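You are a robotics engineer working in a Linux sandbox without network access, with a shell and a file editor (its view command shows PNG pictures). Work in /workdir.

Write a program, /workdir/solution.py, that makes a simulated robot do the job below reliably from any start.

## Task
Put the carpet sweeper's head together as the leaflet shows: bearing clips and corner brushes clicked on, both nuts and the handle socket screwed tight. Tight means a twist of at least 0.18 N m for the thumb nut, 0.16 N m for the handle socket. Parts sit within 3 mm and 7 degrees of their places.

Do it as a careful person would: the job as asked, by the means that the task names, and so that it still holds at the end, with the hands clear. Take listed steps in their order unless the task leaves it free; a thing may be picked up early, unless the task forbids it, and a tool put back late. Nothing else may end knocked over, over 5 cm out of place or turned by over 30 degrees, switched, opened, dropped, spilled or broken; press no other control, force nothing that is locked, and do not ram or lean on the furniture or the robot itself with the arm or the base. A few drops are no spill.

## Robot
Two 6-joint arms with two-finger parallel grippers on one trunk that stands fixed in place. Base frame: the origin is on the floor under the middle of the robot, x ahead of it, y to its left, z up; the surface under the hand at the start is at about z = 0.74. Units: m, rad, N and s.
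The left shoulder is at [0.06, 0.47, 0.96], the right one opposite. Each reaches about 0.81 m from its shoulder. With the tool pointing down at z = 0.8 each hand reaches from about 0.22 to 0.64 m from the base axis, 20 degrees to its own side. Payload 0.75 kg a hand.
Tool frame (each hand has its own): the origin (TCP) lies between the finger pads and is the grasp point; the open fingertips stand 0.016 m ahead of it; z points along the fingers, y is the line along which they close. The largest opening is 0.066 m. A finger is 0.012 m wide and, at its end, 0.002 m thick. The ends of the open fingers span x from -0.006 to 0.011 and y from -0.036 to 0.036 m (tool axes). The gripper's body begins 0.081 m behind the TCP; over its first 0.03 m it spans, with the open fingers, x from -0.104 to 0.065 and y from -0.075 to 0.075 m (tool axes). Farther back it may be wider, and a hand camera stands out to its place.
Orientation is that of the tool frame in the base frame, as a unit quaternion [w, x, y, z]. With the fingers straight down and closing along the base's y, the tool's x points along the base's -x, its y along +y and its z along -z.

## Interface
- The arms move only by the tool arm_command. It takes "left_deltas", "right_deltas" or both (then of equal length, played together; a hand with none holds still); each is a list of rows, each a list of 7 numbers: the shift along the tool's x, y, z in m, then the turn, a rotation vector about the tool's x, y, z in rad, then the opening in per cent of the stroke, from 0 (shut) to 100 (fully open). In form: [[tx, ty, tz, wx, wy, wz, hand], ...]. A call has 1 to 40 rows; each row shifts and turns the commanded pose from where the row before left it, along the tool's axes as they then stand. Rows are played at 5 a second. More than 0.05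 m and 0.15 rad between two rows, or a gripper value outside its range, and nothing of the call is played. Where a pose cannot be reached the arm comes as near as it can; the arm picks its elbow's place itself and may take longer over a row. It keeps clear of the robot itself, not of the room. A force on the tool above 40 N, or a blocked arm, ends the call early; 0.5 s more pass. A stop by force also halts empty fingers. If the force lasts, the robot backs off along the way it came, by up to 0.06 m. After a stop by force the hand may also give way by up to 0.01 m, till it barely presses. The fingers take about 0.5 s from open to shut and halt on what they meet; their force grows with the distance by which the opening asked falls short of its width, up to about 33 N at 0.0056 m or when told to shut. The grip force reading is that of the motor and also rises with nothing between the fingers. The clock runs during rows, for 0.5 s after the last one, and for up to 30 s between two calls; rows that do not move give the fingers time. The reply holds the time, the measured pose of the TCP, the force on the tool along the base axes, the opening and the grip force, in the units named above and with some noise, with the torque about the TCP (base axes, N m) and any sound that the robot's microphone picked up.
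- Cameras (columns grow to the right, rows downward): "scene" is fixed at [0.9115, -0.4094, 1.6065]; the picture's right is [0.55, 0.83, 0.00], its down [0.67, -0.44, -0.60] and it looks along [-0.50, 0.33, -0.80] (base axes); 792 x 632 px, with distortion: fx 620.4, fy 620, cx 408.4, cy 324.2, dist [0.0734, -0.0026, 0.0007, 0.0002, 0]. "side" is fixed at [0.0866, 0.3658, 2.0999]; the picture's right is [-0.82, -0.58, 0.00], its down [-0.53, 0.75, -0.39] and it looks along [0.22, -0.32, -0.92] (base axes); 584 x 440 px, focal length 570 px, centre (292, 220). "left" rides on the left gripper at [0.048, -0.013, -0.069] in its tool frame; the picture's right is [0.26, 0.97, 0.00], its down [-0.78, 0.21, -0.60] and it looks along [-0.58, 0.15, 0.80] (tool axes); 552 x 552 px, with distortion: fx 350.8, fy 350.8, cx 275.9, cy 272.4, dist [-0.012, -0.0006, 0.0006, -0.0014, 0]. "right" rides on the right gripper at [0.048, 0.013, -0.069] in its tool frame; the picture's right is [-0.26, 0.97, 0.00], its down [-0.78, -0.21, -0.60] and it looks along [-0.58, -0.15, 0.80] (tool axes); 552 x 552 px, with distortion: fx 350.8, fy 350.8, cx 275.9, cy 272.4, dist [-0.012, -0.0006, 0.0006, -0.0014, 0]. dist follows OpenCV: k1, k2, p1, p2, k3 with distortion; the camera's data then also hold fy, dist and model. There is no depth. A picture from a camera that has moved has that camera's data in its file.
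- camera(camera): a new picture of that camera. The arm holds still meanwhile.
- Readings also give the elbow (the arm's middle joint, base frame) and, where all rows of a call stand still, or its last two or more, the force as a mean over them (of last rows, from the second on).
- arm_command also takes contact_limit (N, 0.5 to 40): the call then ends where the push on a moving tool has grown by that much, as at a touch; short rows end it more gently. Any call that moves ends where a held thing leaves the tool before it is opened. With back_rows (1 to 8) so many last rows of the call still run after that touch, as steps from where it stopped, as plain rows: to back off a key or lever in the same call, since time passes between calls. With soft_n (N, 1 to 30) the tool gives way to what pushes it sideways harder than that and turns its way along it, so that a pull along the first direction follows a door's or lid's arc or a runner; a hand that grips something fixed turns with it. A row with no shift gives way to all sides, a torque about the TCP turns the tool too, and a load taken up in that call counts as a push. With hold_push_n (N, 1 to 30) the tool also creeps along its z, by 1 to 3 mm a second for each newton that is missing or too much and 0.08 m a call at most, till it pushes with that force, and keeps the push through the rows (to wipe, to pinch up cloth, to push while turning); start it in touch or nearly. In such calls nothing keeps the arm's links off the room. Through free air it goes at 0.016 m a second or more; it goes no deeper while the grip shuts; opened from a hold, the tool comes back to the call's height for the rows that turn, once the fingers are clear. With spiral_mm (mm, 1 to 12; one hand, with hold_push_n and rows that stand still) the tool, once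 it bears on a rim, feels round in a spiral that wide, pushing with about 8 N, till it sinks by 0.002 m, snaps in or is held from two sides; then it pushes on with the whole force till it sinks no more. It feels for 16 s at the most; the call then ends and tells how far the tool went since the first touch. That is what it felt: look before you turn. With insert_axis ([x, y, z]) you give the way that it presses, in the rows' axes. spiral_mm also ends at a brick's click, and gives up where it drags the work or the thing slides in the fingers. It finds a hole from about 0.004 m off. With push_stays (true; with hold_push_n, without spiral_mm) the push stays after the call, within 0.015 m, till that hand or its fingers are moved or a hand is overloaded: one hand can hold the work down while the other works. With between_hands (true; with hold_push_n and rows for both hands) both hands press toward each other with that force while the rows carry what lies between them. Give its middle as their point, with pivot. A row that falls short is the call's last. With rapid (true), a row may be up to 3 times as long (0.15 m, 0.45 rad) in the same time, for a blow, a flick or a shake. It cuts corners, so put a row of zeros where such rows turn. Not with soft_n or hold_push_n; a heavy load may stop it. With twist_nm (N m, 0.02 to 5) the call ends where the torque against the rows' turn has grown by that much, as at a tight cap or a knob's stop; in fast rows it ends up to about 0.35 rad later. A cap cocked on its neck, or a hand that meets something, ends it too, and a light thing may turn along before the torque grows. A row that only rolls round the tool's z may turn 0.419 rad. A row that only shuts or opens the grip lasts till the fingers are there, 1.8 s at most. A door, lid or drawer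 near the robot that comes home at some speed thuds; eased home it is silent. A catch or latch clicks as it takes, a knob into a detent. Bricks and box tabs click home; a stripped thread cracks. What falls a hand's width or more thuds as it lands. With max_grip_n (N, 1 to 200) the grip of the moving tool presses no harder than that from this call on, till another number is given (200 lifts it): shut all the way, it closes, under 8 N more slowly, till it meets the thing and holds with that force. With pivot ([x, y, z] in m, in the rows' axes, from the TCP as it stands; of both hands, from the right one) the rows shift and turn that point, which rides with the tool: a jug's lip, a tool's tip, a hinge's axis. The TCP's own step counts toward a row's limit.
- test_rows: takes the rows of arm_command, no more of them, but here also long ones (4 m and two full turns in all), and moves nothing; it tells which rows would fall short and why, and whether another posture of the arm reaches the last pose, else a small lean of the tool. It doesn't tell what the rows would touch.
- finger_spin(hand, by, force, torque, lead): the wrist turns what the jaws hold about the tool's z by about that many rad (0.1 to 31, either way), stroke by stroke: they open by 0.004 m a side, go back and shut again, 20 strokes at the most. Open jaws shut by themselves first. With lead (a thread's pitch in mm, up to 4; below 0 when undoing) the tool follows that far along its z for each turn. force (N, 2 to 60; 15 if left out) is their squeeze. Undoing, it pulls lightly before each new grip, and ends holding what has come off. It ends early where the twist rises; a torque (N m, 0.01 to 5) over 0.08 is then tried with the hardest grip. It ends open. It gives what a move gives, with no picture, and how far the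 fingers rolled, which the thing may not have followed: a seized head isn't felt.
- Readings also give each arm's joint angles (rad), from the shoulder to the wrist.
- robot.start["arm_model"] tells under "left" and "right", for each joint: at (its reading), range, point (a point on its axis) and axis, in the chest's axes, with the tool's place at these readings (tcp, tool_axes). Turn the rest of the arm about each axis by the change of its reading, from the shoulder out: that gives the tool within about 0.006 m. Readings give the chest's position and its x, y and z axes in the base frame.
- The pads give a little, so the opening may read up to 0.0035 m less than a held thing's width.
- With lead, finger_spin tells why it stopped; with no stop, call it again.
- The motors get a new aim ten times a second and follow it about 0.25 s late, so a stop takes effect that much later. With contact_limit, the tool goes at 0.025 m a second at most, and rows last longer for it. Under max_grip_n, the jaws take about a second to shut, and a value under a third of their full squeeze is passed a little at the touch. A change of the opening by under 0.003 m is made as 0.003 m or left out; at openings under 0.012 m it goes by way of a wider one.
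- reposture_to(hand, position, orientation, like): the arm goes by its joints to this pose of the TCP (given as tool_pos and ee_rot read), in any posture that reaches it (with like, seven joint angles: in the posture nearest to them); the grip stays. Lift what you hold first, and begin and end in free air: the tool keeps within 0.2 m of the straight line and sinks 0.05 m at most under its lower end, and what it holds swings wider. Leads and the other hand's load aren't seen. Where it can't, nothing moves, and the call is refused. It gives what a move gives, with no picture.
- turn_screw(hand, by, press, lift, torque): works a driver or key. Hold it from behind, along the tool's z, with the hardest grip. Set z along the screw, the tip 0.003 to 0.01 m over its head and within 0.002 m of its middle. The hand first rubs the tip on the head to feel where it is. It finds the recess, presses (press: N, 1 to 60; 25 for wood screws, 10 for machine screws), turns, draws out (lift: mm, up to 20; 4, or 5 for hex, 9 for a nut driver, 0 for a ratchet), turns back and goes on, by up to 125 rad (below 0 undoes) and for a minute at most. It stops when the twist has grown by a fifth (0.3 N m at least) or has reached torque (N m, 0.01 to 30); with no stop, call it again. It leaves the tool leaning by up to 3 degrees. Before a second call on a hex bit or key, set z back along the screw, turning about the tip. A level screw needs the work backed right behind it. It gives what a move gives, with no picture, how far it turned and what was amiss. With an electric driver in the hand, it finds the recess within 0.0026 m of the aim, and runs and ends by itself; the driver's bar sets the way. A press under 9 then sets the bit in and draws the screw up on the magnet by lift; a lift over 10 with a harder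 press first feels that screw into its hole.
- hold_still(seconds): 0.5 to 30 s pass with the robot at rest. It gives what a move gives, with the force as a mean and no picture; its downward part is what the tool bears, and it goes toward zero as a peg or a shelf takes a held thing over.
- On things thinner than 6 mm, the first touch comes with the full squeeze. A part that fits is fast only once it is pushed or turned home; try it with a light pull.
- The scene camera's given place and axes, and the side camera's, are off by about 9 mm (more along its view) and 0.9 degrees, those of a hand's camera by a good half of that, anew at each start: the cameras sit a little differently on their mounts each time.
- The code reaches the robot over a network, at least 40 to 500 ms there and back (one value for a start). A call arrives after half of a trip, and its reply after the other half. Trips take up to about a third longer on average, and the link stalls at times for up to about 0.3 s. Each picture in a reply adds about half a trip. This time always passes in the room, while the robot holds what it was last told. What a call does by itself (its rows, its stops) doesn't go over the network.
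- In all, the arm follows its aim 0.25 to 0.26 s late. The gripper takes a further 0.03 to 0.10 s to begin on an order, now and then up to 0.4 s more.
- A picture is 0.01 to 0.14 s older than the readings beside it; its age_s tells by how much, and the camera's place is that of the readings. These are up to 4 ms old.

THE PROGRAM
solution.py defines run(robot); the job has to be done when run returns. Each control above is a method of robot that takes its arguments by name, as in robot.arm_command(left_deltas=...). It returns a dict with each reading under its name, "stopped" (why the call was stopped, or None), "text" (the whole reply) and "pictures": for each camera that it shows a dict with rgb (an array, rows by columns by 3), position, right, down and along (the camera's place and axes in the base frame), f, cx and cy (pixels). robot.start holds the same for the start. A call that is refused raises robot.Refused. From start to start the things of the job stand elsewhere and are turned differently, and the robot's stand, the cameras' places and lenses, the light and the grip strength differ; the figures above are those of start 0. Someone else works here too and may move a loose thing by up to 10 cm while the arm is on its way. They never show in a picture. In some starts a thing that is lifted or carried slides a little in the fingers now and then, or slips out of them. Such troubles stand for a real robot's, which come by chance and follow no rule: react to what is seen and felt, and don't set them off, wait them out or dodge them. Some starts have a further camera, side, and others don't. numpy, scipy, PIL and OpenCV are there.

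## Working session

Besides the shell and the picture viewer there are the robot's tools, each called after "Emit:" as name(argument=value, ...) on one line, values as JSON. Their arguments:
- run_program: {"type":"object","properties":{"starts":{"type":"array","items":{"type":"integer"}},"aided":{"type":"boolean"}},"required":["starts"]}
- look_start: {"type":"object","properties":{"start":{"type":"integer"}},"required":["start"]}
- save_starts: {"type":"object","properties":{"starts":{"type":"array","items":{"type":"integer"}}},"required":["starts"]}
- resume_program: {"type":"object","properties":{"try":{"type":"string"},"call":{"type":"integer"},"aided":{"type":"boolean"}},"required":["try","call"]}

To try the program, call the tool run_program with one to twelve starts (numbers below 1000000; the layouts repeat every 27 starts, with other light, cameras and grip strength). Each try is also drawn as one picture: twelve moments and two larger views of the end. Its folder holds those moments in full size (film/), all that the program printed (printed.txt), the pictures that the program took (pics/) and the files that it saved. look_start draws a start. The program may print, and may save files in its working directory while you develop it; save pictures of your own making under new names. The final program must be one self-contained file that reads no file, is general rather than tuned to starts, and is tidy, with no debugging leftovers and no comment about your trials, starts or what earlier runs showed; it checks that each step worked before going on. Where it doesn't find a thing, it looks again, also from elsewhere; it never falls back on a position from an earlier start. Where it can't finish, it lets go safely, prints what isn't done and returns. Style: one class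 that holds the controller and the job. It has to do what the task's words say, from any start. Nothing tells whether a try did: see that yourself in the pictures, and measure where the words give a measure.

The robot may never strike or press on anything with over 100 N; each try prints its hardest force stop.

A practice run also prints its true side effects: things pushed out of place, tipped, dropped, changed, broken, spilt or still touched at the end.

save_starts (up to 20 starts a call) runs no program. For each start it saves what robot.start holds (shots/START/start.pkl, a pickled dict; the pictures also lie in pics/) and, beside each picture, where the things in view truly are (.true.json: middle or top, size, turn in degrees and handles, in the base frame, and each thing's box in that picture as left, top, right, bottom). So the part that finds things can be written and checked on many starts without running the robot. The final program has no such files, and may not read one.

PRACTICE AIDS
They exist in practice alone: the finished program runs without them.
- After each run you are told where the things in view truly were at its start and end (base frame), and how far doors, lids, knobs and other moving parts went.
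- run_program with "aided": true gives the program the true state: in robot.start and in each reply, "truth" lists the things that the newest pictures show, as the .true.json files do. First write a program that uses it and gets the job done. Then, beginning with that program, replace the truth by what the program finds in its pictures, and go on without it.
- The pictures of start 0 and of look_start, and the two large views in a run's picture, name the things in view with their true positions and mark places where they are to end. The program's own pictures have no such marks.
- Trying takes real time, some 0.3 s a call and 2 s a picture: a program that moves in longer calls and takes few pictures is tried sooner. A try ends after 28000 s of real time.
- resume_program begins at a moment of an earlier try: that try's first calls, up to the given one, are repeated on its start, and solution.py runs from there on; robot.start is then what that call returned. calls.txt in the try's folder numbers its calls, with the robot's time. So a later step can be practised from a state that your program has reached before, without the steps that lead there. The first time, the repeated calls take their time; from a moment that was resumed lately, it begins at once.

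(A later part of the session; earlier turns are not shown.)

```bash
cd /workdir; cat src/motion.py src/plan.py src/seek.py
```

```text
import collections
import contextlib
from sight import *

OPEN, WOUND = 0.066, -2.65
COMPLIANCE = np.array([3.5, 3.55, 2, 9, 6, 9]) / 1000
Move = collections.namedtuple('Move', 'hand grip width goal seat')


class Trouble(Exception):
    """A step didn't go as planned."""


def lag(hand, q, way):
    """How far ahead of its reading each soft joint has to be aimed while it turns the given way."""
    load = loads(hand, q)
    friction = np.array([2, 8, 5.5, 2, 2, 2.8]) + np.abs(load) * [0, 1.9, 0, 5, 7, 0]
    return (way * friction - load * [0, 3.55, 2, 9, 6, 0]) / 1000


def between(A, B, share):
    return pose(A[:3, 3] + share * (B[:3, 3] - A[:3, 3]), A[:3, :3] @ rot(share * gap(A, B)[3:]))


def raised(T, height):
    return pose([0, 0, height]) @ T


def eased(count):
    """Shares of a way, row by row, that begin and end gently."""
    speed = np.minimum(np.minimum(np.arange(1, count + 1) / 2, (np.arange(count, 0, -1) / 3.5) ** 1.5), 1)
    return np.cumsum(speed) / speed.sum()


class Motion(Sight):
    def __init__(self, robot):
        super().__init__(robot)
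        self.aim, self.goal, self.way, self.trim = {}, {}, {}, {}
        self.tied, self.halt = False, None
        self.opening = {hand: self.reply[hand + '_width'] for hand in HANDS}

    def anchor(self, hand):
        """Gives the arm an aim that is known exactly, and at which it stays where it is."""
        q = self.arm[hand].q
        aim = q + lag(hand, q, 0)
        T = fk(hand, aim)
        turn = np.roll(Rotation.from_matrix(T[:3, :3]).as_quat(), 1)
        self.take(self.robot.reposture_to(hand=hand, position=T[:3, 3].tolist(), orientation=turn.tolist()))
        self.aim[hand], self.goal[hand], self.way[hand], self.trim[hand] = aim, q, np.zeros(6), np.zeros(6)

    def send(self, aims, **options):
        """Plays rows of joint aims, split up where they are too long. True if nothing stopped them."""
        steps, last = [], {hand: self.aim[hand] for hand in aims}
        for row in zip(*aims.values()):
            row = dict(zip(aims, row))
            sizes = [np.linalg.norm(gap(fk(hand, last[hand]), fk(hand, row[hand])).reshape(2, 3), axis=1) for hand in aims]
            rolls = all(np.array_equal(row[hand][:5], last[hand][:5]) for hand in aims)
            count = int(np.max(np.array(sizes) / [0.047, 0.41 if rolls else 0.14])) + 1
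            steps += [{hand: last[hand] + (row[hand] - last[hand]) * (i + 1) / count for hand in aims} for i in range(count)]
            last = row
        for first in range(0, len(steps), 40):
            rows = {hand + '_deltas': [] for hand in aims}
            for step in steps[first:first + 40]:
                for hand, q in step.items():
                    row = gap(fk(hand, self.aim[hand]), fk(hand, q)).round(12).tolist()
                    rows[hand + '_deltas'].append(row + [min(100.0, 100 * self.opening[hand] / OPEN)])
                    self.aim[hand] = q
            reply = self.take(self.robot.arm_command(**rows, **options))
            if reply['stopped'] or 'now the measured' in reply['text']:
                self.halt = reply['stopped'] or 'an arm fell short'
                for hand in aims:
                    self.anchor(hand)
                return False
        return True

    def standing(self, hand):
        """The joint readings, but for the small wobble of the tool about its point."""
        q, T = self.arm[hand].q, self.measured(hand)
        play = lag(hand, q, 1) - lag(hand, q, 0)
        wobble = np.linalg.pinv(np.linalg.inv(jacobian(hand, q))[:, 3:] / play[:, None]) @ ((q - self.goal[hand]) / play)
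        return ik(hand, pose(T[:3, 3], rot(-wobble) @ T[:3, :3]))

    def drive(self, paths, learn=0.6, push=0.0, **options):
        """Takes the joints' readings along paths, aiming ahead by what they lag, and by a downward push in N."""
        aims = {}
        for hand, path in paths.items():
            q, aims[hand] = self.standing(hand), []
            for goal, force in zip(path, np.broadcast_to(push, len(path))):
                self.trim[hand] *= math.exp(-np.linalg.norm(goal - q) / 0.3)
                self.way[hand] += (np.sign(goal - q) - self.way[hand]) * (1 - np.exp(-np.abs(goal - q) / 0.001))
                aims[hand].append(goal + lag(hand, goal, self.way[hand]) + self.trim[hand] - force * COMPLIANCE * jacobian(hand, goal)[2])
                q = self.goal[hand] = goal
        if not self.send(aims, **options):
            return False
        for hand, path in paths.items():
            self.trim[hand] += learn * np.clip(path[-1] - self.standing(hand), -0.01, 0.01)
        return True

    def angles(self, hand, T):
        q = self.arm[hand].angles(T)
        if not reaches(hand, fk(hand, q), -0.003):
            raise Trouble(f'the {hand} arm does not reach')
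        return q

    def line(self, hand, T, step=0.02):
        """Joint path along a straight line to T."""
        start, end = fk(hand, self.standing(hand)), fk(hand, self.angles(hand, T))
        size = np.linalg.norm(gap(start, end).reshape(2, 3), axis=1) / [step, 6 * step]
        count = int(size.max() + min(2.5, 1.5 * size.max())) + 1
        return [ik(hand, between(start, end, share)) for share in eased(count)]

    def go(self, paths, **options):
        """Drives along paths that ought to be free."""
        if not self.drive(paths, **options):
            raise Trouble(self.halt)

    def shift(self, hand, T, step=0.02, **options):
        self.go({hand: self.line(hand, T, step)}, **options)

    def grip(self, hand, opening, **options):
        """Opens or shuts the fingers, and gives their width."""
        if abs(opening - self.opening[hand]) > 0.001:
            self.opening[hand] = opening
            self.send({hand: [self.aim[hand]]}, **options)
        return self.reply[hand + '_width']

    def roll(self, hand, angle, step=0.4, **options):
        """Turns the last joint alone to an angle. True if nothing stopped it."""
        self.goal[hand] = np.append(self.goal[hand][:5], angle)
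        angles = np.linspace(self.aim[hand][5], angle, int(abs(angle - self.aim[hand][5]) / step) + 2)[1:]
        return self.send({hand: [np.append(self.aim[hand][:5], turned) for turned in angles]}, **options)

    def load(self, hand):
        return next((part for part in self.parts if part.parent is self.arm[hand]), None)

    def clearance(self, hand, T, opening, obstacles, most=0.02, load=None):
        """How near to the obstacles the hand and its load would be at T; without an opening, all but the fingers."""
        moving = [Body('', T @ pose([0, side * opening / 2, 0]), shape=SHAPES[side]) for side in BOTH if opening is not None]
        moving += [Body('', T @ body.local, shape=body.shape) for body in (self.palm[hand], load) if body]
        return min(a.apart(b, most) for a in moving for b in obstacles)

    def around(self, hand):
        """All that the hand could run into."""
        return [body for body in self.bodies() if body.parent is not self.arm[hand]]

    def fixed(self):
        """All that doesn't move with the hands."""
        return [body for body in self.bodies() if body.parent not in self.arm.values()]

    def width(self, hand):
        return max(self.opening[hand], self.reply[hand + '_width'])

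    def above(self, hand, T, least=0.0):
        """The lowest pose over T at which the hand and its load are clear of everything."""
        for height in np.arange(least, 0.12, 0.005):
            if self.clearance(hand, raised(T, height), self.width(hand), self.fixed(), 0.01, self.load(hand)) >= 0.01:
                return raised(T, height)
        return raised(T, 0.05)

    def rise(self, hand, least=0.02, step=0.012):
        T = self.above(hand, self.arm[hand].T, least)
        while not reaches(hand, fk(hand, self.arm[hand].angles(T)), -0.003) and T[2, 3] > self.arm[hand].T[2, 3]:
            T = raised(T, -0.005)
        self.shift(hand, T, step, learn=0)

    def route(self, hand, goal):
        """A joint path to the goal that goes up, across and down, as low as is safe."""
        arm, start, load = self.arm[hand], self.standing(hand), self.load(hand)
        obstacles, mat = self.around(hand), inv(self.base.T)[2, 3]

        def over(q, height, inward):
            T = fk(hand, q)
            T = raised(T, max(0, mat + height - T[2, 3]))
            T[:2, 3] += inward * (SHOULDER[hand][:2] * [6, 0.55] - T[:2, 3])
            wrist = T[:3, 3] - HAND * T[:3, 2] - SHOULDER[hand]
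            T[:2, 3] -= unit(wrist[:2]) * max(0, math.hypot(*wrist[:2]) - math.sqrt(max(0.595 ** 2 - wrist[2] ** 2, 0)))
            return ik(hand, T)

        def room(q):
            return self.clearance(hand, self.base.T @ fk(hand, arm.bent(q)), self.width(hand), obstacles, load=load)

        near = min(room(start), room(goal), 0.02) - 0.003
        for spare, inward, height in itertools.product((0.02, 0.004), (0, 0.3, 0.8), (0, 0.08, 0.11, 0.14, 0.18, 0.23, 0.29)):
            corners = start, over(start, height, 0), over(start, height, inward), over(goal, height, inward), over(goal, height, 0), goal
            if np.isnan(corners).any():
                continue
            path = np.vstack([np.linspace(a, b, int(np.abs(b - a).max() / 0.03) + 2)[1:] for a, b in zip(corners, corners[1:])])
            path = np.vstack([start, path])
            poses = [fk(hand, q) for q in path]
            sizes = np.array([np.linalg.norm(gap(a, b).reshape(2, 3), axis=1) for a, b in zip(poses, poses[1:])])
            time = np.concatenate([[0], np.cumsum((sizes / [0.036, 0.125]).max(1) + 1e-6)])
            path = np.column_stack([np.interp(eased(int(time[-1]) + 3) * time[-1], time, joint) for joint in path.T])
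            ends = np.array([min(math.dist(fk(hand, q)[:2, 3], T[:2, 3]) for T in (poses[0], poses[-1])) for q in path])
            if all(room(path[i]) >= min(near + 0.5 * ends[i], spare) for i in self.rng.permutation(len(path))):
                return path
        raise Trouble(f'no free way for the {hand} arm')

    def travel(self, hand, goal):
        """Moves through free air to joint readings, with the other arm out of the way."""
        other = HANDS[hand == 'right']
        if abs(self.measured(other)[1, 3] - fk(hand, goal)[1, 3]) < 0.4 and not self.tied:
            self.park(other)
        self.go({hand: self.route(hand, goal)})
        self.anchor(hand)

    def park(self, hand):
        side = 1 if hand == 'left' else -1
        goal = ik(hand, pose([0.36, side * 0.47, 0.99], ry(np.pi)))
        if np.abs(goal - self.arm[hand].q).max() > 0.1:
            self.go({hand: self.route(hand, goal)})

    def viewpoint(self, hand, point, distance, along):
        """Joint readings from which the hand's camera sees a point from about this far along this line, after their cost."""
        count, arm = 3000, self.arm[hand]
        line = unit(along + self.rng.normal(size=(count, 3)) * self.rng.choice([0.03, 0.15, 0.4], (count, 1)))
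        far = distance * np.exp(np.abs(self.rng.normal(size=count)) * self.rng.choice([-0.08, 0.15, 0.4], count))
        across = unit(np.cross(line, self.rng.normal(size=(count, 3))))
        T = np.tile(np.eye(4), (count, 1, 1))
        T[:, :3, :3], T[:, :3, 3] = np.stack([across, np.cross(line, across), line], -1) @ rx(-0.2), point - line * far[:, None]
        T = T @ inv(self.lens[hand].local)
        read = inv(self.base.T) @ T
        cost = 6 * (1 - line @ along) + 3 * np.log(far / distance) ** 2 + 0.2 * (1 + T[:, 2, 2])
        cost += 0.06 * np.linalg.norm(ik(hand, read) - arm.q, axis=1)
        cost[~reaches(hand, read, 0.014) | (T[:, 2, 2] > -0.35) | ((read[:, 0, 3] < 0.26) & (read[:, 2, 3] < 0.93))] = np.inf
        for i in np.argsort(cost)[:300]:
            if cost[i] < np.inf and self.clearance(hand, T[i], OPEN, self.fixed(), 0.03) >= 0.03:
                return cost[i], hand, arm.angles(T[i])
        return np.inf, hand, None
from motion import *


class Plan(Motion):
    def free_places(self, part):
        """Poses in which the part can be put down, and their costs: the more room around it, the better."""
        kind, others = KINDS[part.kind], [body for body in (self.board, self.frame, *self.standing_parts()) if body is not part]
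        if not kind.stands:
            free = [T for T in kind.cradles if not any(Body('', T, shape=part.shape).overlaps(other) for other in others[2:])]
            return np.array(free).reshape(-1, 4, 4), np.zeros(len(free))
        others += [Body('brush', T, shape=SHAPES['brush']) for T in KINDS['brush'].seats]
        cell, size, eye = 0.004, (120, 250), np.array([0, 0, 10.0])
        corner = self.board.shape.middle[:2] - np.multiply(size, cell / 2)
        grid = (np.indices(size).transpose(1, 2, 0) + 0.5) * cell + corner
        rays = np.insert(grid.reshape(-1, 2), 2, -eye[2], axis=1)
        depth = np.min([body.shape.cast(apply(inv(body.T), eye), rays @ body.T[:3, :3], -0.001)[0] for body in (*others, self.room, self.platform)], axis=0)
        inside = np.min([0.18, 0.44] - np.abs(grid - self.board.shape.middle[:2]), axis=-1)
        free = ((1 - depth.reshape(size)) * eye[2] < 0.003) & (inside > 0.015 - 0.3 * part.shape.radius)
        room = (cv2.distanceTransform(free.astype(np.uint8), cv2.DIST_L2, 5) - 0.5) * cell
        spots, shape = grid[::2, ::2][(np.minimum(room, inside - 0.013) > 0.012)[::2, ::2]], part.shape
        body = np.stack(np.meshgrid(*(np.linspace(a, b, int((b - a) / 0.012) + 2) for a, b in zip(shape.low, shape.high))), -1).reshape(-1, 3)
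        places, gaps = [], []
        for rest, period in kind.rests[:kind.stands]:
            yaws = range(0, max(period, 1), 15)
            count = min(600, 600000 // (len(yaws) * len(kind.turns) * len(kind.grips)))
            for yaw in yaws:
                T = shape.resting(rz(math.radians(yaw)) @ rest, np.zeros(3))
                cells = ((np.unique(apply(T, body)[:, :2].round(4), axis=0) + spots[:, None] - corner) // cell).astype(int)
                left = room[cells[..., 0].clip(0, size[0] - 1), cells[..., 1].clip(0, size[1] - 1)].min(1)
                for i in self.rng.permutation(np.flatnonzero(left > 0.006))[:count]:
                    places.append(pose([*spots[i], 0]) @ T)
                    gaps.append(left[i])
        return np.array(places).reshape(-1, 4, 4), 0.6 * np.maximum(1 - np.array(gaps) / 0.035, 0)

    def loose(self):
        """The parts that lie about and could as well lie elsewhere."""
        return [part for part in self.standing_parts() if not part.done and not part.threaded]

    def obstructed(self, part, seat):
        """Whether a loose part lies where this one has to come down onto its seat."""
        ways = [Body('', raised(self.frame.T @ seat, height), shape=part.shape) for height in (0, 0.012, 0.024)]
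        return any(body.apart(other, 0.007) < 0.007 for other in self.loose() if other is not part for body in ways)

    def strain(self, hand, T, base):
        """A cost for each tool pose, while the base stands at this pose: upright, near and level is best."""
        cost = 1.5 * (1 + T[..., 2, 2]) + 2 * np.abs(T[..., 2, 1])
        T = inv(base) @ T
        palm = T[..., :3, 3] - 0.1 * T[..., :3, 2]
        good = (cost < 1.2) & (np.abs(T[..., 2, 1]) < 0.3) & (T[..., 0, 3] > 0.222) & ((palm[..., 0] > 0.255) | (palm[..., 2] > 0.93))
        good[good] = reaches(hand, T[good], 0.012)
        return np.where(good, cost + 12 * np.maximum(stretch(hand, T) - 0.555, 0) + 40 * np.maximum(0.26 - T[..., 0, 3], 0), np.inf)

    def cramped(self, points, base, margin=0.0):
        """Whether points of the board are close to the robot or to the wall, while the base stands at this pose."""
        points = apply(inv(base), points)
        return (points[..., 0] < 0.265 + margin) | (apply(inv(self.room.T) @ self.base.T, points)[..., 1] < margin - 0.585)

    def table(self, part, places, base):
        """The cost of each grip of each hand on the part at each of the places, in each of its equal turns."""
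        kind = KINDS[part.kind]
        held = kind.turns[:, None] @ kind.grips
        tips = np.array([[x, y, z, 1] for x, z in ((0.0086, 0.016), (-0.0014, 0.015), (0.068, -0.062), (-0.09, -0.085)) for y in (0,)]).T
        costs = np.empty((len(places), len(HANDS), *held.shape[:2]), np.float32)
        for first in range(0, len(places), 100):
            T = places[first:first + 100, None, None] @ held
            floor = (places[first:first + 100, 2, :3] @ part.shape.corners.T).min(1) + places[first:first + 100, 2, 3]
            clear = (T[..., 2, :] @ tips - [0, 0, 0.012, 0.012]).min(-1) > floor[:, None, None] + 0.0007
            for i, hand in enumerate(HANDS):
                costs[first:first + 100, i] = np.where(clear, self.strain(hand, T, base) + kind.costs / 2, np.inf)
        return costs

    def gape(self, hand, T, width, obstacles, most=0.008):
        """How far the fingers may open at T around a thing so wide; None if the hand has no room there."""
        if self.clearance(hand, T, None, obstacles, 0.008) >= 0.008:
            for margin in (most, 0.005, 0.003):
                opening = min(width + 2 * min(margin, most), OPEN)
                if all(self.clearance(hand, raised(T, h), opening, obstacles, 0.002) > margin / 16 for h in (0, 0.012)):
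                    return opening

    def plan(self, part, seat, later=None, shunned=()):
        """The first move of the cheapest way to bring a part to its seat, by putting it down and taking it anew.

        None if there is no way. With later, a pose of the base, the move ends on the mat, far from the shunned poses,
        and the rest is reckoned from there.
        """
        kind, obstacles = KINDS[part.kind], [body for body in self.fixed() if body is not part]
        if later is None and self.obstructed(part, seat):
            return None
        places, fees = self.free_places(part)
        if part.kind in ('nut', 'socket'):
            shunned = [*shunned, KINDS['brush'].seats[0]]
        for T in shunned:
            fees += 12 * np.exp(-np.linalg.norm(places[:, :2, 3] - T[:2, 3], axis=1) / (part.shape.radius + 0.02))
        fees += 3 * self.cramped(places[:, :3, 3], self.base.T if later is None else later, 0.01)
        places, fees = np.vstack([[part.T, self.frame.T @ seat], places]), np.concatenate([[np.inf, 0], fees + 1])
        costs = self.table(part, places, self.base.T)
        onward = costs if later is None else self.table(part, places, later)
        leaning = -(places[1] @ kind.turns[:, None] @ kind.grips)[..., 2, 2] < math.cos(kind.lean + 0.05)
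        costs[1][:, leaning] = onward[1][:, leaning] = np.inf
        least, least_onward, checked = costs.min(2), onward.min(2), set()

        def step(table, values, here):
            """For each hand and grip the best place to go to, and the cost from each of the places here on."""
            total = table + (values + fees)[:, None, None]
            return total.argmin(0), (table[here] + total.min(0)).reshape(len(table[here]), -1)

        def feasible(place, side, grip):
            turn = costs[place, side, :, grip].argmin()
            if (place, side, turn, grip) not in checked:
                if not self.gape(HANDS[side], places[place] @ kind.turns[turn] @ kind.grips[grip], kind.widths[grip], obstacles):
                    costs[place, side, turn, grip] = np.inf
                    least[place, side, grip] = costs[place, side, :, grip].min()
                    if later is None:
                        least_onward[place, side, grip] = least[place, side, grip]
                    return False
                checked.add((place, side, turn, grip))
            return True

        for _ in range(600):
            values, stages = np.where(np.arange(len(places)) == 1, 0, np.inf), []
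            for _ in range(3):
                stages.append(step(least_onward, values, slice(None)))
                values = np.minimum(values, stages[-1][1].min(1))
            if later is not None:
                values = np.where(np.arange(len(places)) == 1, np.inf, np.minimum(values, 20))
            moves, place = [], 0
            for goals, totals in [step(least, values, slice(1))] + stages[::-1] * (later is None):
                if place != 1 and np.isfinite(totals[place].min()):
                    side, grip = divmod(totals[place].argmin(), len(kind.grips))
                    moves.append((place, side, grip, goals[side, grip]))
                    place = goals[side, grip]
            if not moves:
                return None
            if all(feasible(end, side, grip) for start, side, grip, goal in moves for end in (start, goal)):
                start, side, grip, goal = moves[0]
                first, second = (kind.turns[costs[end, side, :, grip].argmin()] for end in (start, goal))
                return Move(HANDS[side], first @ kind.grips[grip], kind.widths[grip], places[goal] @ second @ inv(first),
                            seat @ second @ inv(first) if goal == 1 else None)
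from plan import *

SWEEPS = (0.3, [0.15, 0, -1]), (0.25, [0.3, 0.4, -1]), (0.2, [0, -0.4, -1]), (0.3, [0.4, -0.2, -1]), (0.2, [-0.2, 0.2, -1])


class Missing(Trouble):
    """A part is nowhere to be seen."""


class Seek(Plan):
    def look_at(self, point, distance, along=-UP):
        """A view of the point by the hand that gets there best; None if neither gets one that shows where it is."""
        options = [self.viewpoint(hand, point, distance, unit(along)) for hand in HANDS if not self.load(hand)]
        for cost, hand, q in sorted(options, key=lambda option: option[0]):
            if cost < np.inf:
                self.opening[hand] = OPEN
                with contextlib.suppress(Trouble):
                    self.travel(hand, q)
                    if (view := self.see(hand)).placed:
                        return view

    def reorient(self):
        """Lets each hand that has lost its bearings look at the frame."""
        for hand in [hand for hand in HANDS if hand in self.astray]:
            point, self.opening[hand] = self.rng.normal(size=3) * [0.03, 0.03, 0], OPEN
            cost, _, q = self.viewpoint(hand, point, 0.3, unit([0.5, -SHOULDER[hand][1], -1]))
            if cost < np.inf:
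                self.travel(hand, q)
                self.orient(hand)
            if hand in self.astray:
                raise Trouble(f'the {hand} camera does not find the board')

    def lost(self):
        return [part for part in self.parts if not part.known]

    def examine(self, kind, T):
        """Looks closely, from up to three sides, at where a part of this kind seems to be, and adopts what lies there."""
        radius, point, searches, pool, fallen = SHAPES[kind].radius, T[:3, 3], [], [], self.anyhow
        kinds = sorted({part.kind for part in self.lost() if part.kind == kind or max(radius, part.shape.radius) < 0.035})
        side = np.array([0.8, 0.6 * np.sign(-point[1] - 0.05), 0])
        for enough in (1.3, 1.1, 0.72 if fallen else 0.85):
            view = self.look_at(point, 0.13 + 1.2 * radius, 0.45 * side - UP)
            side = rz(2.2) @ side
            if view is None or not kinds:
                continue
            searches.append(Search(view, self.bodies(), fallen))
            pool += [(kind, T)] * (kind in kinds) + [(name, found[1]) for name in kinds for found in searches[-1].find(
                name, lambda P: np.linalg.norm((P - point)[..., :2], axis=-1) < radius + 0.025, 2, 3)]
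            graded = []
            for name, pose_found in pool:
                fits = [search.grade(name, pose_found, fallen) for search in searches]
                graded.append((np.mean([fit[0] for fit in fits]), name, fits[-1][1]))
            chosen = self.choose(graded, self.lost(), 0.65 if fallen else 0.75)
            if not chosen and len(searches) > 1 or max((entry[0] for entry in graded), default=0) < 0.45:
                return
            for part, (grade, body) in list(chosen.items())[:1]:
                if grade > enough:
                    askew = fallen and lying_flat(part.kind, body.T, 0.0025) is None
                    self.adopt(part, body.T, view, 0.005 if askew else 0.002)
                    return askew and self.look_at(body.T[:3, 3], 0.13 + 1.2 * radius, 0.45 * side - UP)

    def seek(self):
        """Looks over the table for the lost parts; then from other sides, anywhere and in any pose."""
        centre = np.array([-0.1, -0.25, 0]) if self.missed_at is None else self.missed_at * [1, 1, 0]
        for number, (distance, along) in enumerate(SWEEPS):
            if not self.lost():
                return
            self.anywhere, self.anyhow = self.anywhere or number > 0, self.anyhow or number > 2
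            spots, examined = np.mgrid[-0.27:0.3:0.03, -0.63:0.64:0.03, :1].reshape(3, -1).T, []
            spots = spots[self.within(spots)]
            while len(spots) and self.lost():
                first = spots[(np.linalg.norm(spots - centre, axis=1) - 3 * np.minimum(on_mat(spots) + 0.05, 0)).argmin()]
                middle = spots[np.linalg.norm(spots - first, axis=1) < distance / 2].mean(0)
                view = self.look_at(middle, distance, along)
                seen = (np.linalg.norm(spots - middle, axis=1) < 0.06) | np.all(spots == first, axis=1)
                if view:
                    rays, uv = spots + 0.01 * UP - view.T[:3, 3], view.project(spots)
                    hidden = view.cast([body for body in self.bodies() if body.parent in self.arm.values()], rays, -0.006)[0] < 1
                    seen |= ~hidden & np.all(np.abs(uv - view.c) < 0.43 * view.size, axis=1) & (np.linalg.norm(rays, axis=1) < 1.5 * distance)
                    self.take_stock(view, examined)
                spots = spots[~seen]
        if self.lost():
            raise Missing(f'the {self.lost()[0].kind} is not to be found')

    def take_stock(self, view, examined):
        """Adopts the lost parts that the view shows in their cradles, and examines the others that it may show."""
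        pool, loose = [], []
        self.stock(view, pool, self.lost())
        for part, (grade, body) in self.choose(pool, self.lost(), 0.58 if self.anyhow else 0.75).items():
            if any(T is body.local for T in KINDS[part.kind].cradles):
                self.adopt(part, body.T, view, 0.0007)
            elif grade > 0.75 or all(math.dist(body.T[:3, 3], point) > 0.02 for point in examined):
                loose.append(body)
        for body in loose:
            if not any(body.overlaps(part) for part in self.parts if part.known):
                examined.append(body.T[:3, 3])
                self.examine(body.kind, body.T)
```

```bash
cd /workdir; cat src/tracer.py tools/go.sh tools/tr.sh tools/build.py src/head.txt; W=170 tools/tr.sh 40_205 495 600
```

```text
"""Development only: traces the job, saves snapshots and checkpoints."""
import pickle, os, time, traceback, io, functools
from work import *
np.set_printoptions(precision=1,suppress=True,linewidth=200)
NAMES={id(s):k for k,s in SHAPES.items()}
class P(pickle.Pickler):
    def persistent_id(s,o):
        if isinstance(o,Shape): return ('s',NAMES[id(o)])
        if isinstance(o,Link): return ('r',0)
class U(pickle.Unpickler):
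    def find_class(s,m,n):
        return super().find_class(m,n)
    def persistent_load(s,p): return SHAPES[p[1]] if p[0]=='s' else None
def dump(o,f): P(open(f,'wb')).dump(o)
def load(f):
    r=U(open(f,'rb')).load(); j=r[0]
    j.anywhere=getattr(j,'anywhere',j.missed_at is not None); j.anyhow=getattr(j,'anyhow',j.anywhere)
    if not hasattr(j,'tint'):
        j.tint,j.astray=dict.fromkeys(HANDS),set()
        for h,n in zip(HANDS,(3,4)): j.tint[h]=View(U(open(os.path.dirname(f)+f'/{n}.pkl','rb')).load()[2]['pictures'][h],None).tint
    return r
G=dict(n=0,t=0,depth=0,out=None,snap=True,truth={},job=None)
def say(*a):
    if G['out']: print(f"{G['n']:4d} {G['t']:5.0f} "+' '*G['depth'],*a,file=G['out'],flush=True)
STD=('stops so far','time','left_','right_','chest','left joints','right joints')
class Link:
    def __init__(s,robot): s.robot=robot; s.start=robot.start; s.Refused=robot.Refused
    def __getattr__(s,name):
        def call(**kw):
            if time.time()>G.get('end',1e99): raise KeyboardInterrupt('real time')
            r=getattr(s.robot,name)(**kw); G['n']+=1; G['t']=r.get('time',G['t'])
            G['truth']=r.pop('truth',None) or G['truth']
            if name=='camera': G['pic']=r
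            else:
                r.pop('pictures',None)
                if G['job'] and name=='arm_command' and not r['stopped']: pickle.dump([(h,G['job'].aim[h].copy(),{k[len(h)+1:]:v for k,v in r.items() if k.startswith(h)}) for h in HANDS if h+'_deltas' in kw],open('mech.pkl','ab'))
                ex=[l for l in r['text'].split('\n') if not l.startswith(STD)]
                if ex: say('!!',name,' | '.join(ex)[:420].replace('; the commanded pose is now the measured one',''),*[(r[h+'_moment'],r[h+'_width']) for h in HANDS if h+'_deltas' in kw and 'twist_nm' in kw])
                if name=='finger_spin': say('spin',{k:kw[k] for k in kw if k!='hand'},*[np.array(r[kw['hand']+k]).round(n).tolist() for k,n in (('_tool_pos',4),('_force',0),('_moment',2),('_width',4),('_joint angles',2))],r['stopped'])
            return r
        return call
def mm(T): return (T[:3,3]*1e3).round(1)
def deg(R): return np.degrees(rotvec(R[:3,:3])).round(1)
def tilt(T): return round(math.degrees(math.acos(min(1,abs(T[2,2])))))
def seat_error(j,p):
    k=KINDS[p.kind]; M=inv(j.frame.T)@p.T
    S=min((S@t for S in k.seats for t in k.turns),key=lambda S:math.dist(S[:3,3],M[:3,3])*50+np.linalg.norm(gap(S,M)[3:]))
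    return f'{(M[:3,3]-S[:3,3])*1e3} {deg(M[:3,:3]@S[:3,:3].T)}'
def brief(a):
    if isinstance(a,Part): return a.kind if not a.known else f'{a.kind}@{mm(a.T).round()}t{tilt(a.T)}'
    if isinstance(a,Move): return f'{a.hand[0]}>{mm(a.goal).round()}'+('SEAT' if a.seat is not None else '')
    if isinstance(a,np.ndarray): return str(mm(a).round() if a.shape==(4,4) else (a*1e3).round())
    if isinstance(a,float): return f'{a:.4f}'
    return '' if callable(a) or isinstance(a,(View,Body)) else str(a)
def traced(name,before=True,after=None):
    f=getattr(Job,name)
    def g(s,*a,**k):
        if before: say(name,*map(brief,a))
        G['depth']+=before; t=time.process_time()
        try: r=f(s,*a,**k)
        except Trouble as e:
            if not getattr(e,'told',0):
                say('TROUBLE',e); e.told=1; G['setbacks']=G.get('setbacks',99)-1
                if G['setbacks']<0: raise KeyboardInterrupt('too many')
            raise
        finally: G['depth']-=before
        if after: after(s,r,time.process_time()-t,*a)
        return r
    setattr(Job,name,g)
def seen(s,v,t,hand):
    p=s.load(hand) or getattr(s,'focus',None); txt=''
    if p is not None and p.known:
        txt=f'{p.kind} s{p.support or 0:.2f} '
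        near=min(math.dist(S[:2,3],p.T[:2,3]) for S in KINDS[p.kind].seats)<.012
        txt+='err '+seat_error(s,p) if near else f'{mm(p.T)} t{tilt(p.T)}'
        if p.parent in s.arm.values(): txt+=f' in hand {mm(p.local)}'
    low=[f'{q.kind}:{q.support:.2f}' for q in s.parts if q.known and q.support is not None and q.support<.45 and q is not p]
    say('see',hand[0],'' if v.placed else 'UNPLACED',f"S{G.pop('scene',0) or 0:.2f} b{G.get('board') or 0:.2f} f{G.get('frame') or 0:.2f}",txt,*low)
def aligned(s,r,t,view,body,*a): G[body.kind]=r
def moved(s,r,t,hand,T,*a):
    say('shift',hand[0],'miss',(s.arm[hand].T[:3,3]-T[:3,3])*1e3,'F',np.array(s.reply[hand+'_force']).round(),'w%.1f'%(s.reply[hand+'_width']*1e3),seat_error(s,p) if (p:=s.load(hand)) and min(math.dist(S[:2,3],p.T[:2,3]) for S in KINDS[p.kind].seats)<.012 else '')
def hook():
    for n in ('pick','put','insert','release','clear_way','tidy','install','seek','examine','adopt','screw','thread','withdraw','put_away','touch','fasten','feel','engage'):
        if hasattr(Job,n): traced(n)
    traced('plan',False,lambda s,m,t,p,*a:(say('plan',brief(p),*([brief(m),'lean',tilt(p.T@m.grip),tilt(m.goal@m.grip),'goal tilt',tilt(m.goal)] if m else ['NONE']),'cpu %.1f'%t)))
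    traced('see',False,seen); traced('align',False,aligned); traced('shift',False,moved)
    traced('press',False,lambda s,f,t,h,T,F:say('pressed',h[0],F,'felt %.0f'%f)); traced('stroke',False,lambda s,f,t,p,firm:say('stroke','FIRM'*firm,f,seat_error(s,p),'s%.2f'%(p.support or 0),[(x['centre'],x['yaw']) for x in G['truth'] if 'nut' in x['name']]))
    traced('wrench',False,lambda s,f,t,h,p:say('twist %.2f'%f,s.reply[h+'_width']))
    traced('roll',False,lambda s,f,t,h,a,*r:a>WOUND and say('roll',f,s.reply[h+'_force'],s.reply[h+'_moment'],'q6 %.2f'%s.arm[h].q[5],'w',s.reply[h+'_width'],s.reply[h+'_gripper_force']))
    traced('grip',False,lambda s,w,t,h,o:say('grip',h[0],'%.1f -> %.1f'%(o*1e3,w*1e3)))
    traced('swivel',False,lambda s,r,t,v,p,*a:say('swivel',p.kind,'%.2f'%(p.support or 0),deg(p.local)))
    traced('find_board',False,lambda s,r,t,v,h,*a:say('find_board',h,r,'cpu %.1f'%t))
    traced('choose',False,lambda s,c,t,*a:G.update(chosen=c))
    traced('stock',False,lambda s,c,t,v,pool,lost,*a:say('stock cpu %.1f'%t,*[f'{p.kind}{mm(b.T).round()}:{g:.2f}' for p,(g,b) in s.choose(pool,lost).items()]))
    pic=Job.picture
    def picture(s,hand):
        v=pic(s,hand)
        if G['snap'] and G['out']: dump((s,hand,G['pic'],G['truth']),f"snap/{G['n']}.pkl")
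        return v
    Job.picture=picture
def dropper(job,kinds):
    travel=Job.travel; dropped=set(); rng=np.random.default_rng(int(os.getcwd().split('start')[-1].split('_')[0]))
    def t(s,hand,goal):
        p=s.load(hand)
        if p and id(p) not in dropped and p.kind in kinds and G.get('step',0)>=3:
            dropped.add(id(p)); path=s.route(hand,goal); k=int(rng.integers(3,max(4,int(.7*len(path)))))
            s.drive({hand:path[:k]},learn=0); say('DROP',brief(p),k,len(path))
            s.grip(hand,min(OPEN,s.held+.008)); s.robot.hold_still(seconds=.5); s.grip(hand,0)
            raise Trouble('dropped')
        return travel(s,hand,goal)
    Job.travel=t
GROUPS=[(4,5,6),(7,8,9,10),(11,12,13,14),(15,16,17,5),(18,19,20,22),(6,7,11,15)]
def session(robot,resume=None,until=99,extra=None,snap=True,skip=(),minutes=45,setbacks=4,drops=False):
    if isinstance(drops,(tuple,list)): drops=int(os.getcwd().split('start')[-1].split('_')[0]) in drops
    if drops:
        g=GROUPS[int(os.getcwd().split('start')[-1].split('_')[0])%6]; skip=[i for i in range(4,23) if i not in g]; until=30
    G['end']=time.time()+60*minutes; G['setbacks']=setbacks
    hook(); G['out']=open('trace.txt','w'); G['snap']=snap; os.makedirs('snap',exist_ok=True); link=Link(robot); first=0
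    if resume:
        X=int(os.getcwd().split('start')[-1].split('_')[0]); run,step=resume[X] if isinstance(resume,dict) else resume
        job,first,G['n']=load(f'/workdir/runs/{run:03d}_start{X}/snap/step{step}.pkl'); job.robot=link
    else: job=Job(link)
    G['job']=job
    if drops: dropper(job,list(KINDS))
    for p in job.parts: p.clicks=getattr(p,'clicks',0); p.threaded=getattr(p,'threaded',None)
    try:
        for i,(f,*a) in enumerate(job.steps()):
            if first<=i<until and i+1 not in skip:
                G['step']=i
                if drops:
                    G['setbacks']=setbacks
                    try: ok=job.persist(f,*a)
                    except KeyboardInterrupt as e:
                        if 'real' in str(e): raise
                        ok=False
                    if not ok:
                        say('== FAILED step',i+1); G['setbacks']=setbacks; job.withdraw()
                        job.parts=[p for p in job.parts if p.known]
                        for p in job.parts:
                            if p.kind==a[0] and not p.done and p is job.focus: p.done=True
                else: assert job.persist(f,*a)
                dump((job,i+1,G['n']),f'snap/step{i+1}.pkl'); say('== step',i+1,'call',G['n'])
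        if extra: extra(job)
        if until>50: job.finish(); say('== finished')
    except BaseException:
        say(' | '.join(l.strip()[-70:] for l in traceback.format_exc().split('\n') if 'tracer' not in l and '^' not in l and 'f(s,*a' not in l)[-600:])
#!/bin/bash
# go.sh "args to session"
cat > /workdir/solution.py <<F
import sys; sys.path.insert(0,'/workdir/src')
from tracer import *
def run(robot): session(robot,$1)
F
#!/bin/bash
# tr.sh run_start [from-call] [to-call] : compact trace
r=$(printf "%03d" ${1%_*}); awk -v a=${2:-0} -v b=${3:-99999} '$1>=a && $1<=b' /workdir/runs/${r}_start${1#*_}/trace.txt | grep -v "the hardest at [0-9]* N$" | sed 's/  */ /g; s/\[ /[/g; s/\. / /g; s/\.\]/]/g; s/^ //' | cut -c1-${W:-190}
"""Joins the modules into one file with one class for controller and job."""
import re,sys
ORDER='kin shapes models vision belief detect sight motion plan seek work'.split()
TITLE=dict(kin='Geometry and the arms',shapes='Shapes',models='The sweeper and its board, in mm',vision='Pictures',belief='What is known of all poses',detect='Finding parts',sight='The robot and its job')
PART=dict(sight='Seeing',motion='Moving',plan='Choosing grips and places',seek='Searching',work='The job')
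HEAD=open('/workdir/src/head.txt').read()
top,body,init=[],[],[]
for m in ORDER:
    s=open(f'/workdir/src/{m}.py').read()
    s=re.sub(r'^(import|from) .*\n','',s,flags=re.M)
    s=re.sub(r'^ *self\.told = .*\n','',s,flags=re.M)
    if m in PART:
        s,c=re.split(r'^class (?:Sight|Motion|Plan|Seek|Job)\b.*\n',s,flags=re.M)
        i=re.match(r'    def __init__.*\n((?:        .*\n)+)\n',c)
        if i: init.append(i[1].replace('        super().__init__(robot)\n','')); c=c[i.end():]
        body.append(f'    # {PART[m]}\n\n'+c.strip('\n'))
    if m=='kin': s=re.sub(r'\n\n(?=def |UPPER)','\n\n\n',s)
    if s.strip(): top.append((f'# ---- {TITLE[m]}\n\n' if m in TITLE else '')+s.strip('\n'))
cls='class Job:\n    """The controller of the two arms, and the job."""\n\n    def __init__(self, robot):\n'+''.join(init)+'\n'+'\n\n'.join(body)
open(sys.argv[1] if len(sys.argv)>1 else '/workdir/solution.py','w').write(HEAD+'\n\n'+'\n\n\n'.join(top+[cls,'def run(robot):\n    Job(robot).run()'])+'\n')
"""Puts the head of a carpet sweeper together.

All things are known by their shapes. The hand cameras lay these on the edges in their pictures, and a Kalman filter
keeps the poses of the board, the parts, the cameras and the soft arms. Poses are 4 x 4 matrices in the axes of the
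board, with the origin on the mat under the middle of the sweeper's frame. The board is slid to where the right arm
reaches all seats from above, the parts are fitted in the order of the leaflet, and the board is slid back.
"""
import collections
import contextlib
import copy
import itertools
import math

import cv2
import numpy as np
from scipy.linalg import block_diag
from scipy.spatial import ConvexHull
from scipy.spatial.transform import Rotation
495 899 shift r miss [-1.2 -1.9 -2.6] F [-0 -1 4] w10.9 [-1.5 -2.1 8.1] [-0.5 0.7 -0 ]
496 901 shift r miss [-0.7 -1.3 -1.4] F [0 -1 6] w10.9 [-0.9 -1.3 0.7] [-0.2 0.5 -0 ]
497 901 see r S0.65 b0.79 f0.62 pan s0.64 err [-1.2 -1.3 0.8] [-0.2 0.5 -0.1] in hand [0.1 0.1 22.7]
497 901 release pan@[-53 -2 36]t1 r>[-52 -0 35]SEAT 
498 904 grip r 21.6 -> 21.8
499 907 shift r miss [-0.5 -0.6 0.3] F [-0 -1 -6] w21.8 
500 907 see r S0.68 b0.78 f0.61 pan s0.70 err [-1.6 -1.5 0.1] [0.2 -1.2 0.1] roller:0.25
500 907 == step 12 call 500
500 907 install comb [26 0 38]
500 907 plan comb@[-146 160 23]t3 r>[26 -0 38]SEAT lean 3 0 goal tilt 0 cpu 0.1
500 907 insert comb@[-146 160 23]t3 r>[26 -0 38]SEAT
500 907 pick comb@[-146 160 23]t3 r>[26 -0 38]SEAT
503 914 see r S0.76 b0.81 f0.64 comb s0.81 [-146 160 23] t3
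504 916 shift r miss [0.6 0.1 -0.1] F [1 2 4] w21.8 
505 916 see r S0.74 b0.79 f0.64 comb s0.64 [-146 160 23] t3
506 918 shift r miss [-0.1 0.1 0.5] F [2 1 3] w21.8 
507 918 see r S0.72 b0.79 f0.61 comb s0.61 [-146 160 23] t3
508 920 grip r 0.0 -> 6.0
509 923 shift r miss [0.3 0.5 1.8] F [-0 -1 -5] w6.0 
512 927 see r S0.65 b0.81 f0.60 comb s0.65 err [-1.5 -0.1 46.3] [-2.4 0 -0.2] in hand [25.9 -0 23.7]
513 930 shift r miss [-0.3 1 -0.5] F [3 1 3] w6.0 [-0.2 1 19.8] [-0.1 -0.1 0.3]
514 930 see r S0.67 b0.82 f0.70 comb s0.72 err [-0.5 0.7 19.7] [-0.6 -0.1 0.2] in hand [25.7 -0 23.4]
515 932 shift r miss [-0.6 1.6 0.9] F [12 8 -2] w6.0 [-0.7 1.6 21 ] [0.2 0 -0.1]
516 932 see r S0.65 b0.81 f0.65 comb s0.72 err [-0.5 2.2 21.8] [-0.2 -0.1 0 ] in hand [25.5 -0 23.3]
516 932 feel right comb@[25 2 60]t0 [26 0 38] 0.0177 0.0014
518 939 see r S0.72 b0.79 f0.73 comb s0.78 err [-0.6 -1.8 12.1] [-0.3 0.2 -0.2] in hand [25.4 -0 23.3]
519 942 shift r miss [-0.1 -1.3 0.2] F [-1 -2 6] w6.0 [-0.3 -1.3 6.3] [-0.1 0.1 -0.2]
520 944 shift r miss [-0.6 0.2 1.7] F [0 0 7] w6.0 [-0.6 0.2 2.1] [-0 -0.2 -0.1]
521 945 shift r miss [0.4 0.9 2.2] F [-13 -6 6] w6.0 [0.4 0.9 1.2] [-0 -0.2 -0.1]
522 945 see r S0.69 b0.81 f0.64 comb s0.77 err [0.3 -0.2 2.4] [-3 -0.2 -0.2] in hand [26.4 0.1 22 ]
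522 945 feel right comb@[26 -1 40]t3 [26 0 38] 0.0060 0.0020
524 954 shift r miss [0.4 -0.1 2.2] F [2 1 10] w6.0 [0.4 -0.1 1.2] [-0 -0.1 -0.2]
525 954 see r S0.68 b0.76 f0.59 comb s0.76 err [0.2 0.1 1.8] [-1.3 -0.1 -0.3] in hand [25.9 0.1 21.5]
526 954 see r S0.67 b0.76 f0.60 comb s0.75 err [0.2 0.5 2 ] [-1.8 -0.1 -0.4] in hand [25.5 0.2 21.4] pan:0.43
526 954 release comb@[26 -0 40]t2 r>[26 -0 38]SEAT 
527 957 grip r 17.0 -> 16.9
528 960 shift r miss [0.9 -0.2 1.3] F [-1 0 -4] w16.9 
529 960 see r S0.70 b0.82 f0.60 comb s0.84 err [0.1 -1.1 1.9] [-2 -0.1 -0.1]
529 960 TROUBLE the comb does not sit right
529 960 withdraw
531 963 seek
531 963 install comb [26 0 38]
531 963 plan comb@[26 -2 40]t2 r>[26 -0 38]SEAT lean 2 0 goal tilt 0 cpu 0.0
531 963 insert comb@[26 -2 40]t2 r>[26 -0 38]SEAT
531 963 pick comb@[26 -2 40]t2 r>[26 -0 38]SEAT
534 966 see r S0.73 b0.79 f0.66 comb s0.85 err [0 -1.3 2.2] [-2.2 -0.1 -0.1]
535 968 shift r miss [0.6 -0.2 -0.2] F [1 1 4] w13.0 
536 968 see r S0.72 b0.77 f0.70 comb s0.84 err [-0.1 -1.4 2.4] [-2.3 -0.1 -0.1]
537 971 shift r miss [0.5 0.9 1.3] F [2 1 5] w13.0 
538 971 see r S0.70 b0.80 f0.64 comb s0.82 err [-0.1 -1.4 2.6] [-2.5 -0.3 -0.1]
539 973 grip r 0.0 -> 6.0
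540 976 shift r miss [0.1 0.3 1.4] F [-0 -1 -5] w6.0 [-0.9 -1.1 44 ] [-2.5 -0.2 -0.3]
543 978 see r S0.67 b0.80 f0.64 comb s0.72 err [-0.6 0.7 46 ] [-0.3 -0.3 0.1] in hand [3.8 0 26.2]
544 981 shift r miss [-0.2 1.6 1 ] F [2 2 3] w6.0 [-0.3 1.6 21.2] [-0 0.2 0.3]
545 981 see r S0.69 b0.81 f0.66 comb s0.76 err [-0.2 1.4 21.1] [-0 0.1 0.3] in hand [3.8 0 26.1]
546 983 shift r miss [-0.5 0.5 -0.4] F [3 1 2] w6.0 [-0.6 0.5 19.8] [-0 0.1 0.3]
547 983 see r S0.66 b0.79 f0.70 comb s0.76 err [-0.6 0.6 19.8] [0.1 0.1 0.3] in hand [3.8 0 26.3]
547 983 feel right comb@[25 -0 58]t0 [26 0 38] 0.0177 0.0014
549 990 see r S0.71 b0.78 f0.68 comb s0.78 err [-1 -2.3 10.5] [-0.5 0.2 -0.1] in hand [3.8 0 26.3]
550 993 shift r miss [-0.4 -1.1 -1.2] F [2 0 6] w6.0 [-0.5 -1.3 3.4] [-0.4 0.1 -0 ]
551 994 shift r miss [-0 -0.4 3.3] F [-1 -1 12] w6.0 [0 -0.5 2.4] [-0.4 -0.1 0.1]
552 994 see r S0.72 b0.79 f0.68 comb s0.78 err [-0.3 -1.8 3 ] [-2.7 -0 -0.1] in hand [5.1 0.1 25.8]
552 994 feel right comb@[26 -2 41]t3 [26 0 38] 0.0063 0.0020
554 1004 shift r miss [-0.5 -0.7 3.7] F [-7 -5 9] w6.0 [-0.5 -0.7 2.7] [0 -0.1 -0.1]
555 1004 see r S0.70 b0.82 f0.71 comb s0.78 err [-0.6 -1.7 2.6] [-2.1 -0.2 -0.1] in hand [6 0 26]
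555 1004 feel right comb@[25 -2 40]t2 [26 0 38] 0.0052 0.0030
557 1013 shift r miss [0.4 0.2 3.6] F [2 0 16] w6.0 [0.6 0.2 2.6] [-0.1 -0.4 -0.2]
558 1013 see r S0.66 b0.78 f0.68 comb s0.83 err [0.3 -0.7 2.4] [-2.1 -0.3 -0.2] in hand [6.3 0.1 25.9]
559 1015 shift r miss [-1.1 0.4 -0.1] F [7 4 -5] w6.0 [-1.1 0.3 20.2] [-0.2 0 0.2]
560 1015 see r S0.63 b0.79 f0.69 comb s0.76 err [-1.2 -0.1 20.4] [-0.5 0 0.1] in hand [6.1 0.1 25.8]
561 1017 shift r miss [-0.4 0.7 -0.3] F [8 5 1] w6.0 [-0.3 0.7 19.9] [-0 -0.3 0.3]
562 1017 see r S0.69 b0.80 f0.65 comb s0.81 err [-0.1 0.5 20.2] [-0.3 -0.3 0.3] in hand [6 0.1 25.7]
562 1017 feel right comb@[26 -0 58]t0 [26 0 38] 0.0177 0.0019
564 1025 see r S0.67 b0.77 f0.68 comb s0.78 err [-0.7 -1.2 8.7] [-0.5 0.3 -0.1] in hand [6 0.1 25.8]
565 1027 shift r miss [-0.4 0.4 -0.4] F [-1 -2 6] w6.0 [-0.5 0.2 2.4] [-0.4 0.1 0 ]
566 1029 shift r miss [0.7 0.5 3.1] F [3 1 16] w6.0 [0.6 0.5 2.1] [0 0.1 -0.1]
567 1029 see r S0.70 b0.74 f0.59 comb s0.83 err [0.3 -1.1 3.5] [-2.9 0.2 -0 ] in hand [7.3 0.3 24.4]
567 1029 feel right comb@[26 -2 41]t3 [26 0 38] 0.0071 0.0020
569 1038 shift r miss [0.8 -0.4 4.3] F [1 -2 17] w6.0 [0.8 -0.4 3.3] [-0.1 -0.1 0.1]
570 1038 see r S0.65 b0.67 f0.52 comb s0.82 err [0.3 -1.6 3.6] [-2.7 -0.2 0 ] in hand [8.4 0.3 23.8]
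570 1038 feel right comb@[26 -2 41]t3 [26 0 38] 0.0069 0.0030
572 1047 shift r miss [0.5 -0.7 4.3] F [-2 -6 17] w6.0 [0.5 -0.7 3.3] [-0.1 -0.1 0 ]
573 1047 see r S0.64 b0.79 f0.54 comb s0.81 err [0.2 -0.9 2.7] [-2.3 -0.3 0 ] in hand [8.5 0.2 24.5]
574 1050 shift r miss [0.7 -0.9 -2.6] F [4 1 -6] w6.0 [0.7 -1 17.6] [-0.3 -0 -0.1]
575 1050 see r S0.67 b0.79 f0.64 comb s0.80 err [0.7 -0.3 19.2] [-0.4 -0 -0.1] in hand [8.3 0.2 24.5]
575 1050 feel right comb@[27 -1 57]t0 [26 0 38] 0.0177 0.0024
577 1057 see r S0.60 b0.78 f0.58 comb s0.79 err [1 -1 14.2] [1.7 0.1 -0.5] in hand [7.6 0.1 25.1]
578 1059 shift r miss [0.9 0.1 -0.6] F [0 -1 -5] w6.0 [0.9 0.2 19.6] [0.2 -0.2 -0.2]
579 1059 see r S0.69 b0.77 f0.66 comb s0.78 err [0.9 0.1 19.2] [0.1 -0.2 -0.2] in hand [7.5 0.1 25.2]
580 1061 shift r miss [0.5 1.1 2.3] F [7 3 -4] w6.0 [0.7 1.2 22.5] [0.3 -0.4 -0 ]
581 1061 see r S0.71 b0.80 f0.61 comb s0.79 err [0.3 1.6 22.5] [0.1 -0.3 -0.1] in hand [7.2 0.1 25.2]
581 1061 feel right comb@[26 2 60]t0 [26 0 38] 0.0177 0.0029
583 1069 see r S0.66 b0.77 f0.67 comb s0.79 err [-0.9 -2.3 10.8] [-0.3 0.3 -0.1] in hand [7.1 0.1 25.5]
584 1072 shift r miss [-0.6 -0.6 -0.1] F [-2 -1 7] w6.0 [-0.8 -0.6 4.7] [-0 0.4 -0 ]
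585 1073 shift r miss [-0.2 0.5 3 ] F [0 -1 11] w6.0 [-0.4 0.6 2 ] [0.1 0.2 -0.2]
586 1073 see r S0.65 b0.77 f0.69 comb s0.80 err [-0.4 -0.4 1.8] [-1.9 0.2 -0 ] in hand [8.1 0.1 25.4]
586 1073 feel right comb@[25 -0 40]t2 [26 0 38] 0.0041 0.0020
588 1082 shift r miss [0.6 0.5 2.6] F [-0 -2 12] w6.0 [0.6 0.4 1.6] [-0.1 0 0 ]
589 1082 see r S0.64 b0.79 f0.58 comb s0.77 err [0.5 -0.2 1.7] [-2 0 -0] in hand [8.4 0.1 25.1]
589 1082 feel right comb@[26 0 40]t2 [26 0 38] 0.0042 0.0030
591 1092 shift r miss [0.6 0.1 2.6] F [4 -1 15] w6.0 [0.7 0.1 1.6] [-0 -0.2 -0.1]
592 1092 see r S0.63 b0.79 f0.62 comb s0.76 err [0.4 -0.3 1.4] [-1.9 -0.2 -0.1] in hand [8.8 0.1 25 ]
592 1092 TROUBLE the comb does not go in
592 1092 withdraw
594 1096 shift r miss [0.6 -0.3 0.8] F [-1 0 -6] w6.0 [0.9 -0.6 47.3] [-1.8 -0.3 -0.1]
596 1098 see r S0.67 b0.80 f0.56 comb s0.80 err [1 -0.1 48.1] [-2.2 -0.4 -0.2] in hand [8.4 0.1 25 ]
596 1098 put_away right comb@[27 0 86]t2
596 1098 put comb@[27 0 86]t2 r>[-145 160 23]
599 1103 swivel comb 0.66 [116.4 -116.4 -20.7]
599 1103 see r S0.70 b0.74 f0.63 comb s0.66 [-144.7 162.1 49.7] t0 in hand [6.9 0.1 26.1]
600 1106 shift r miss [0.3 0.9 -0.2] F [2 2 6] w6.0 
```

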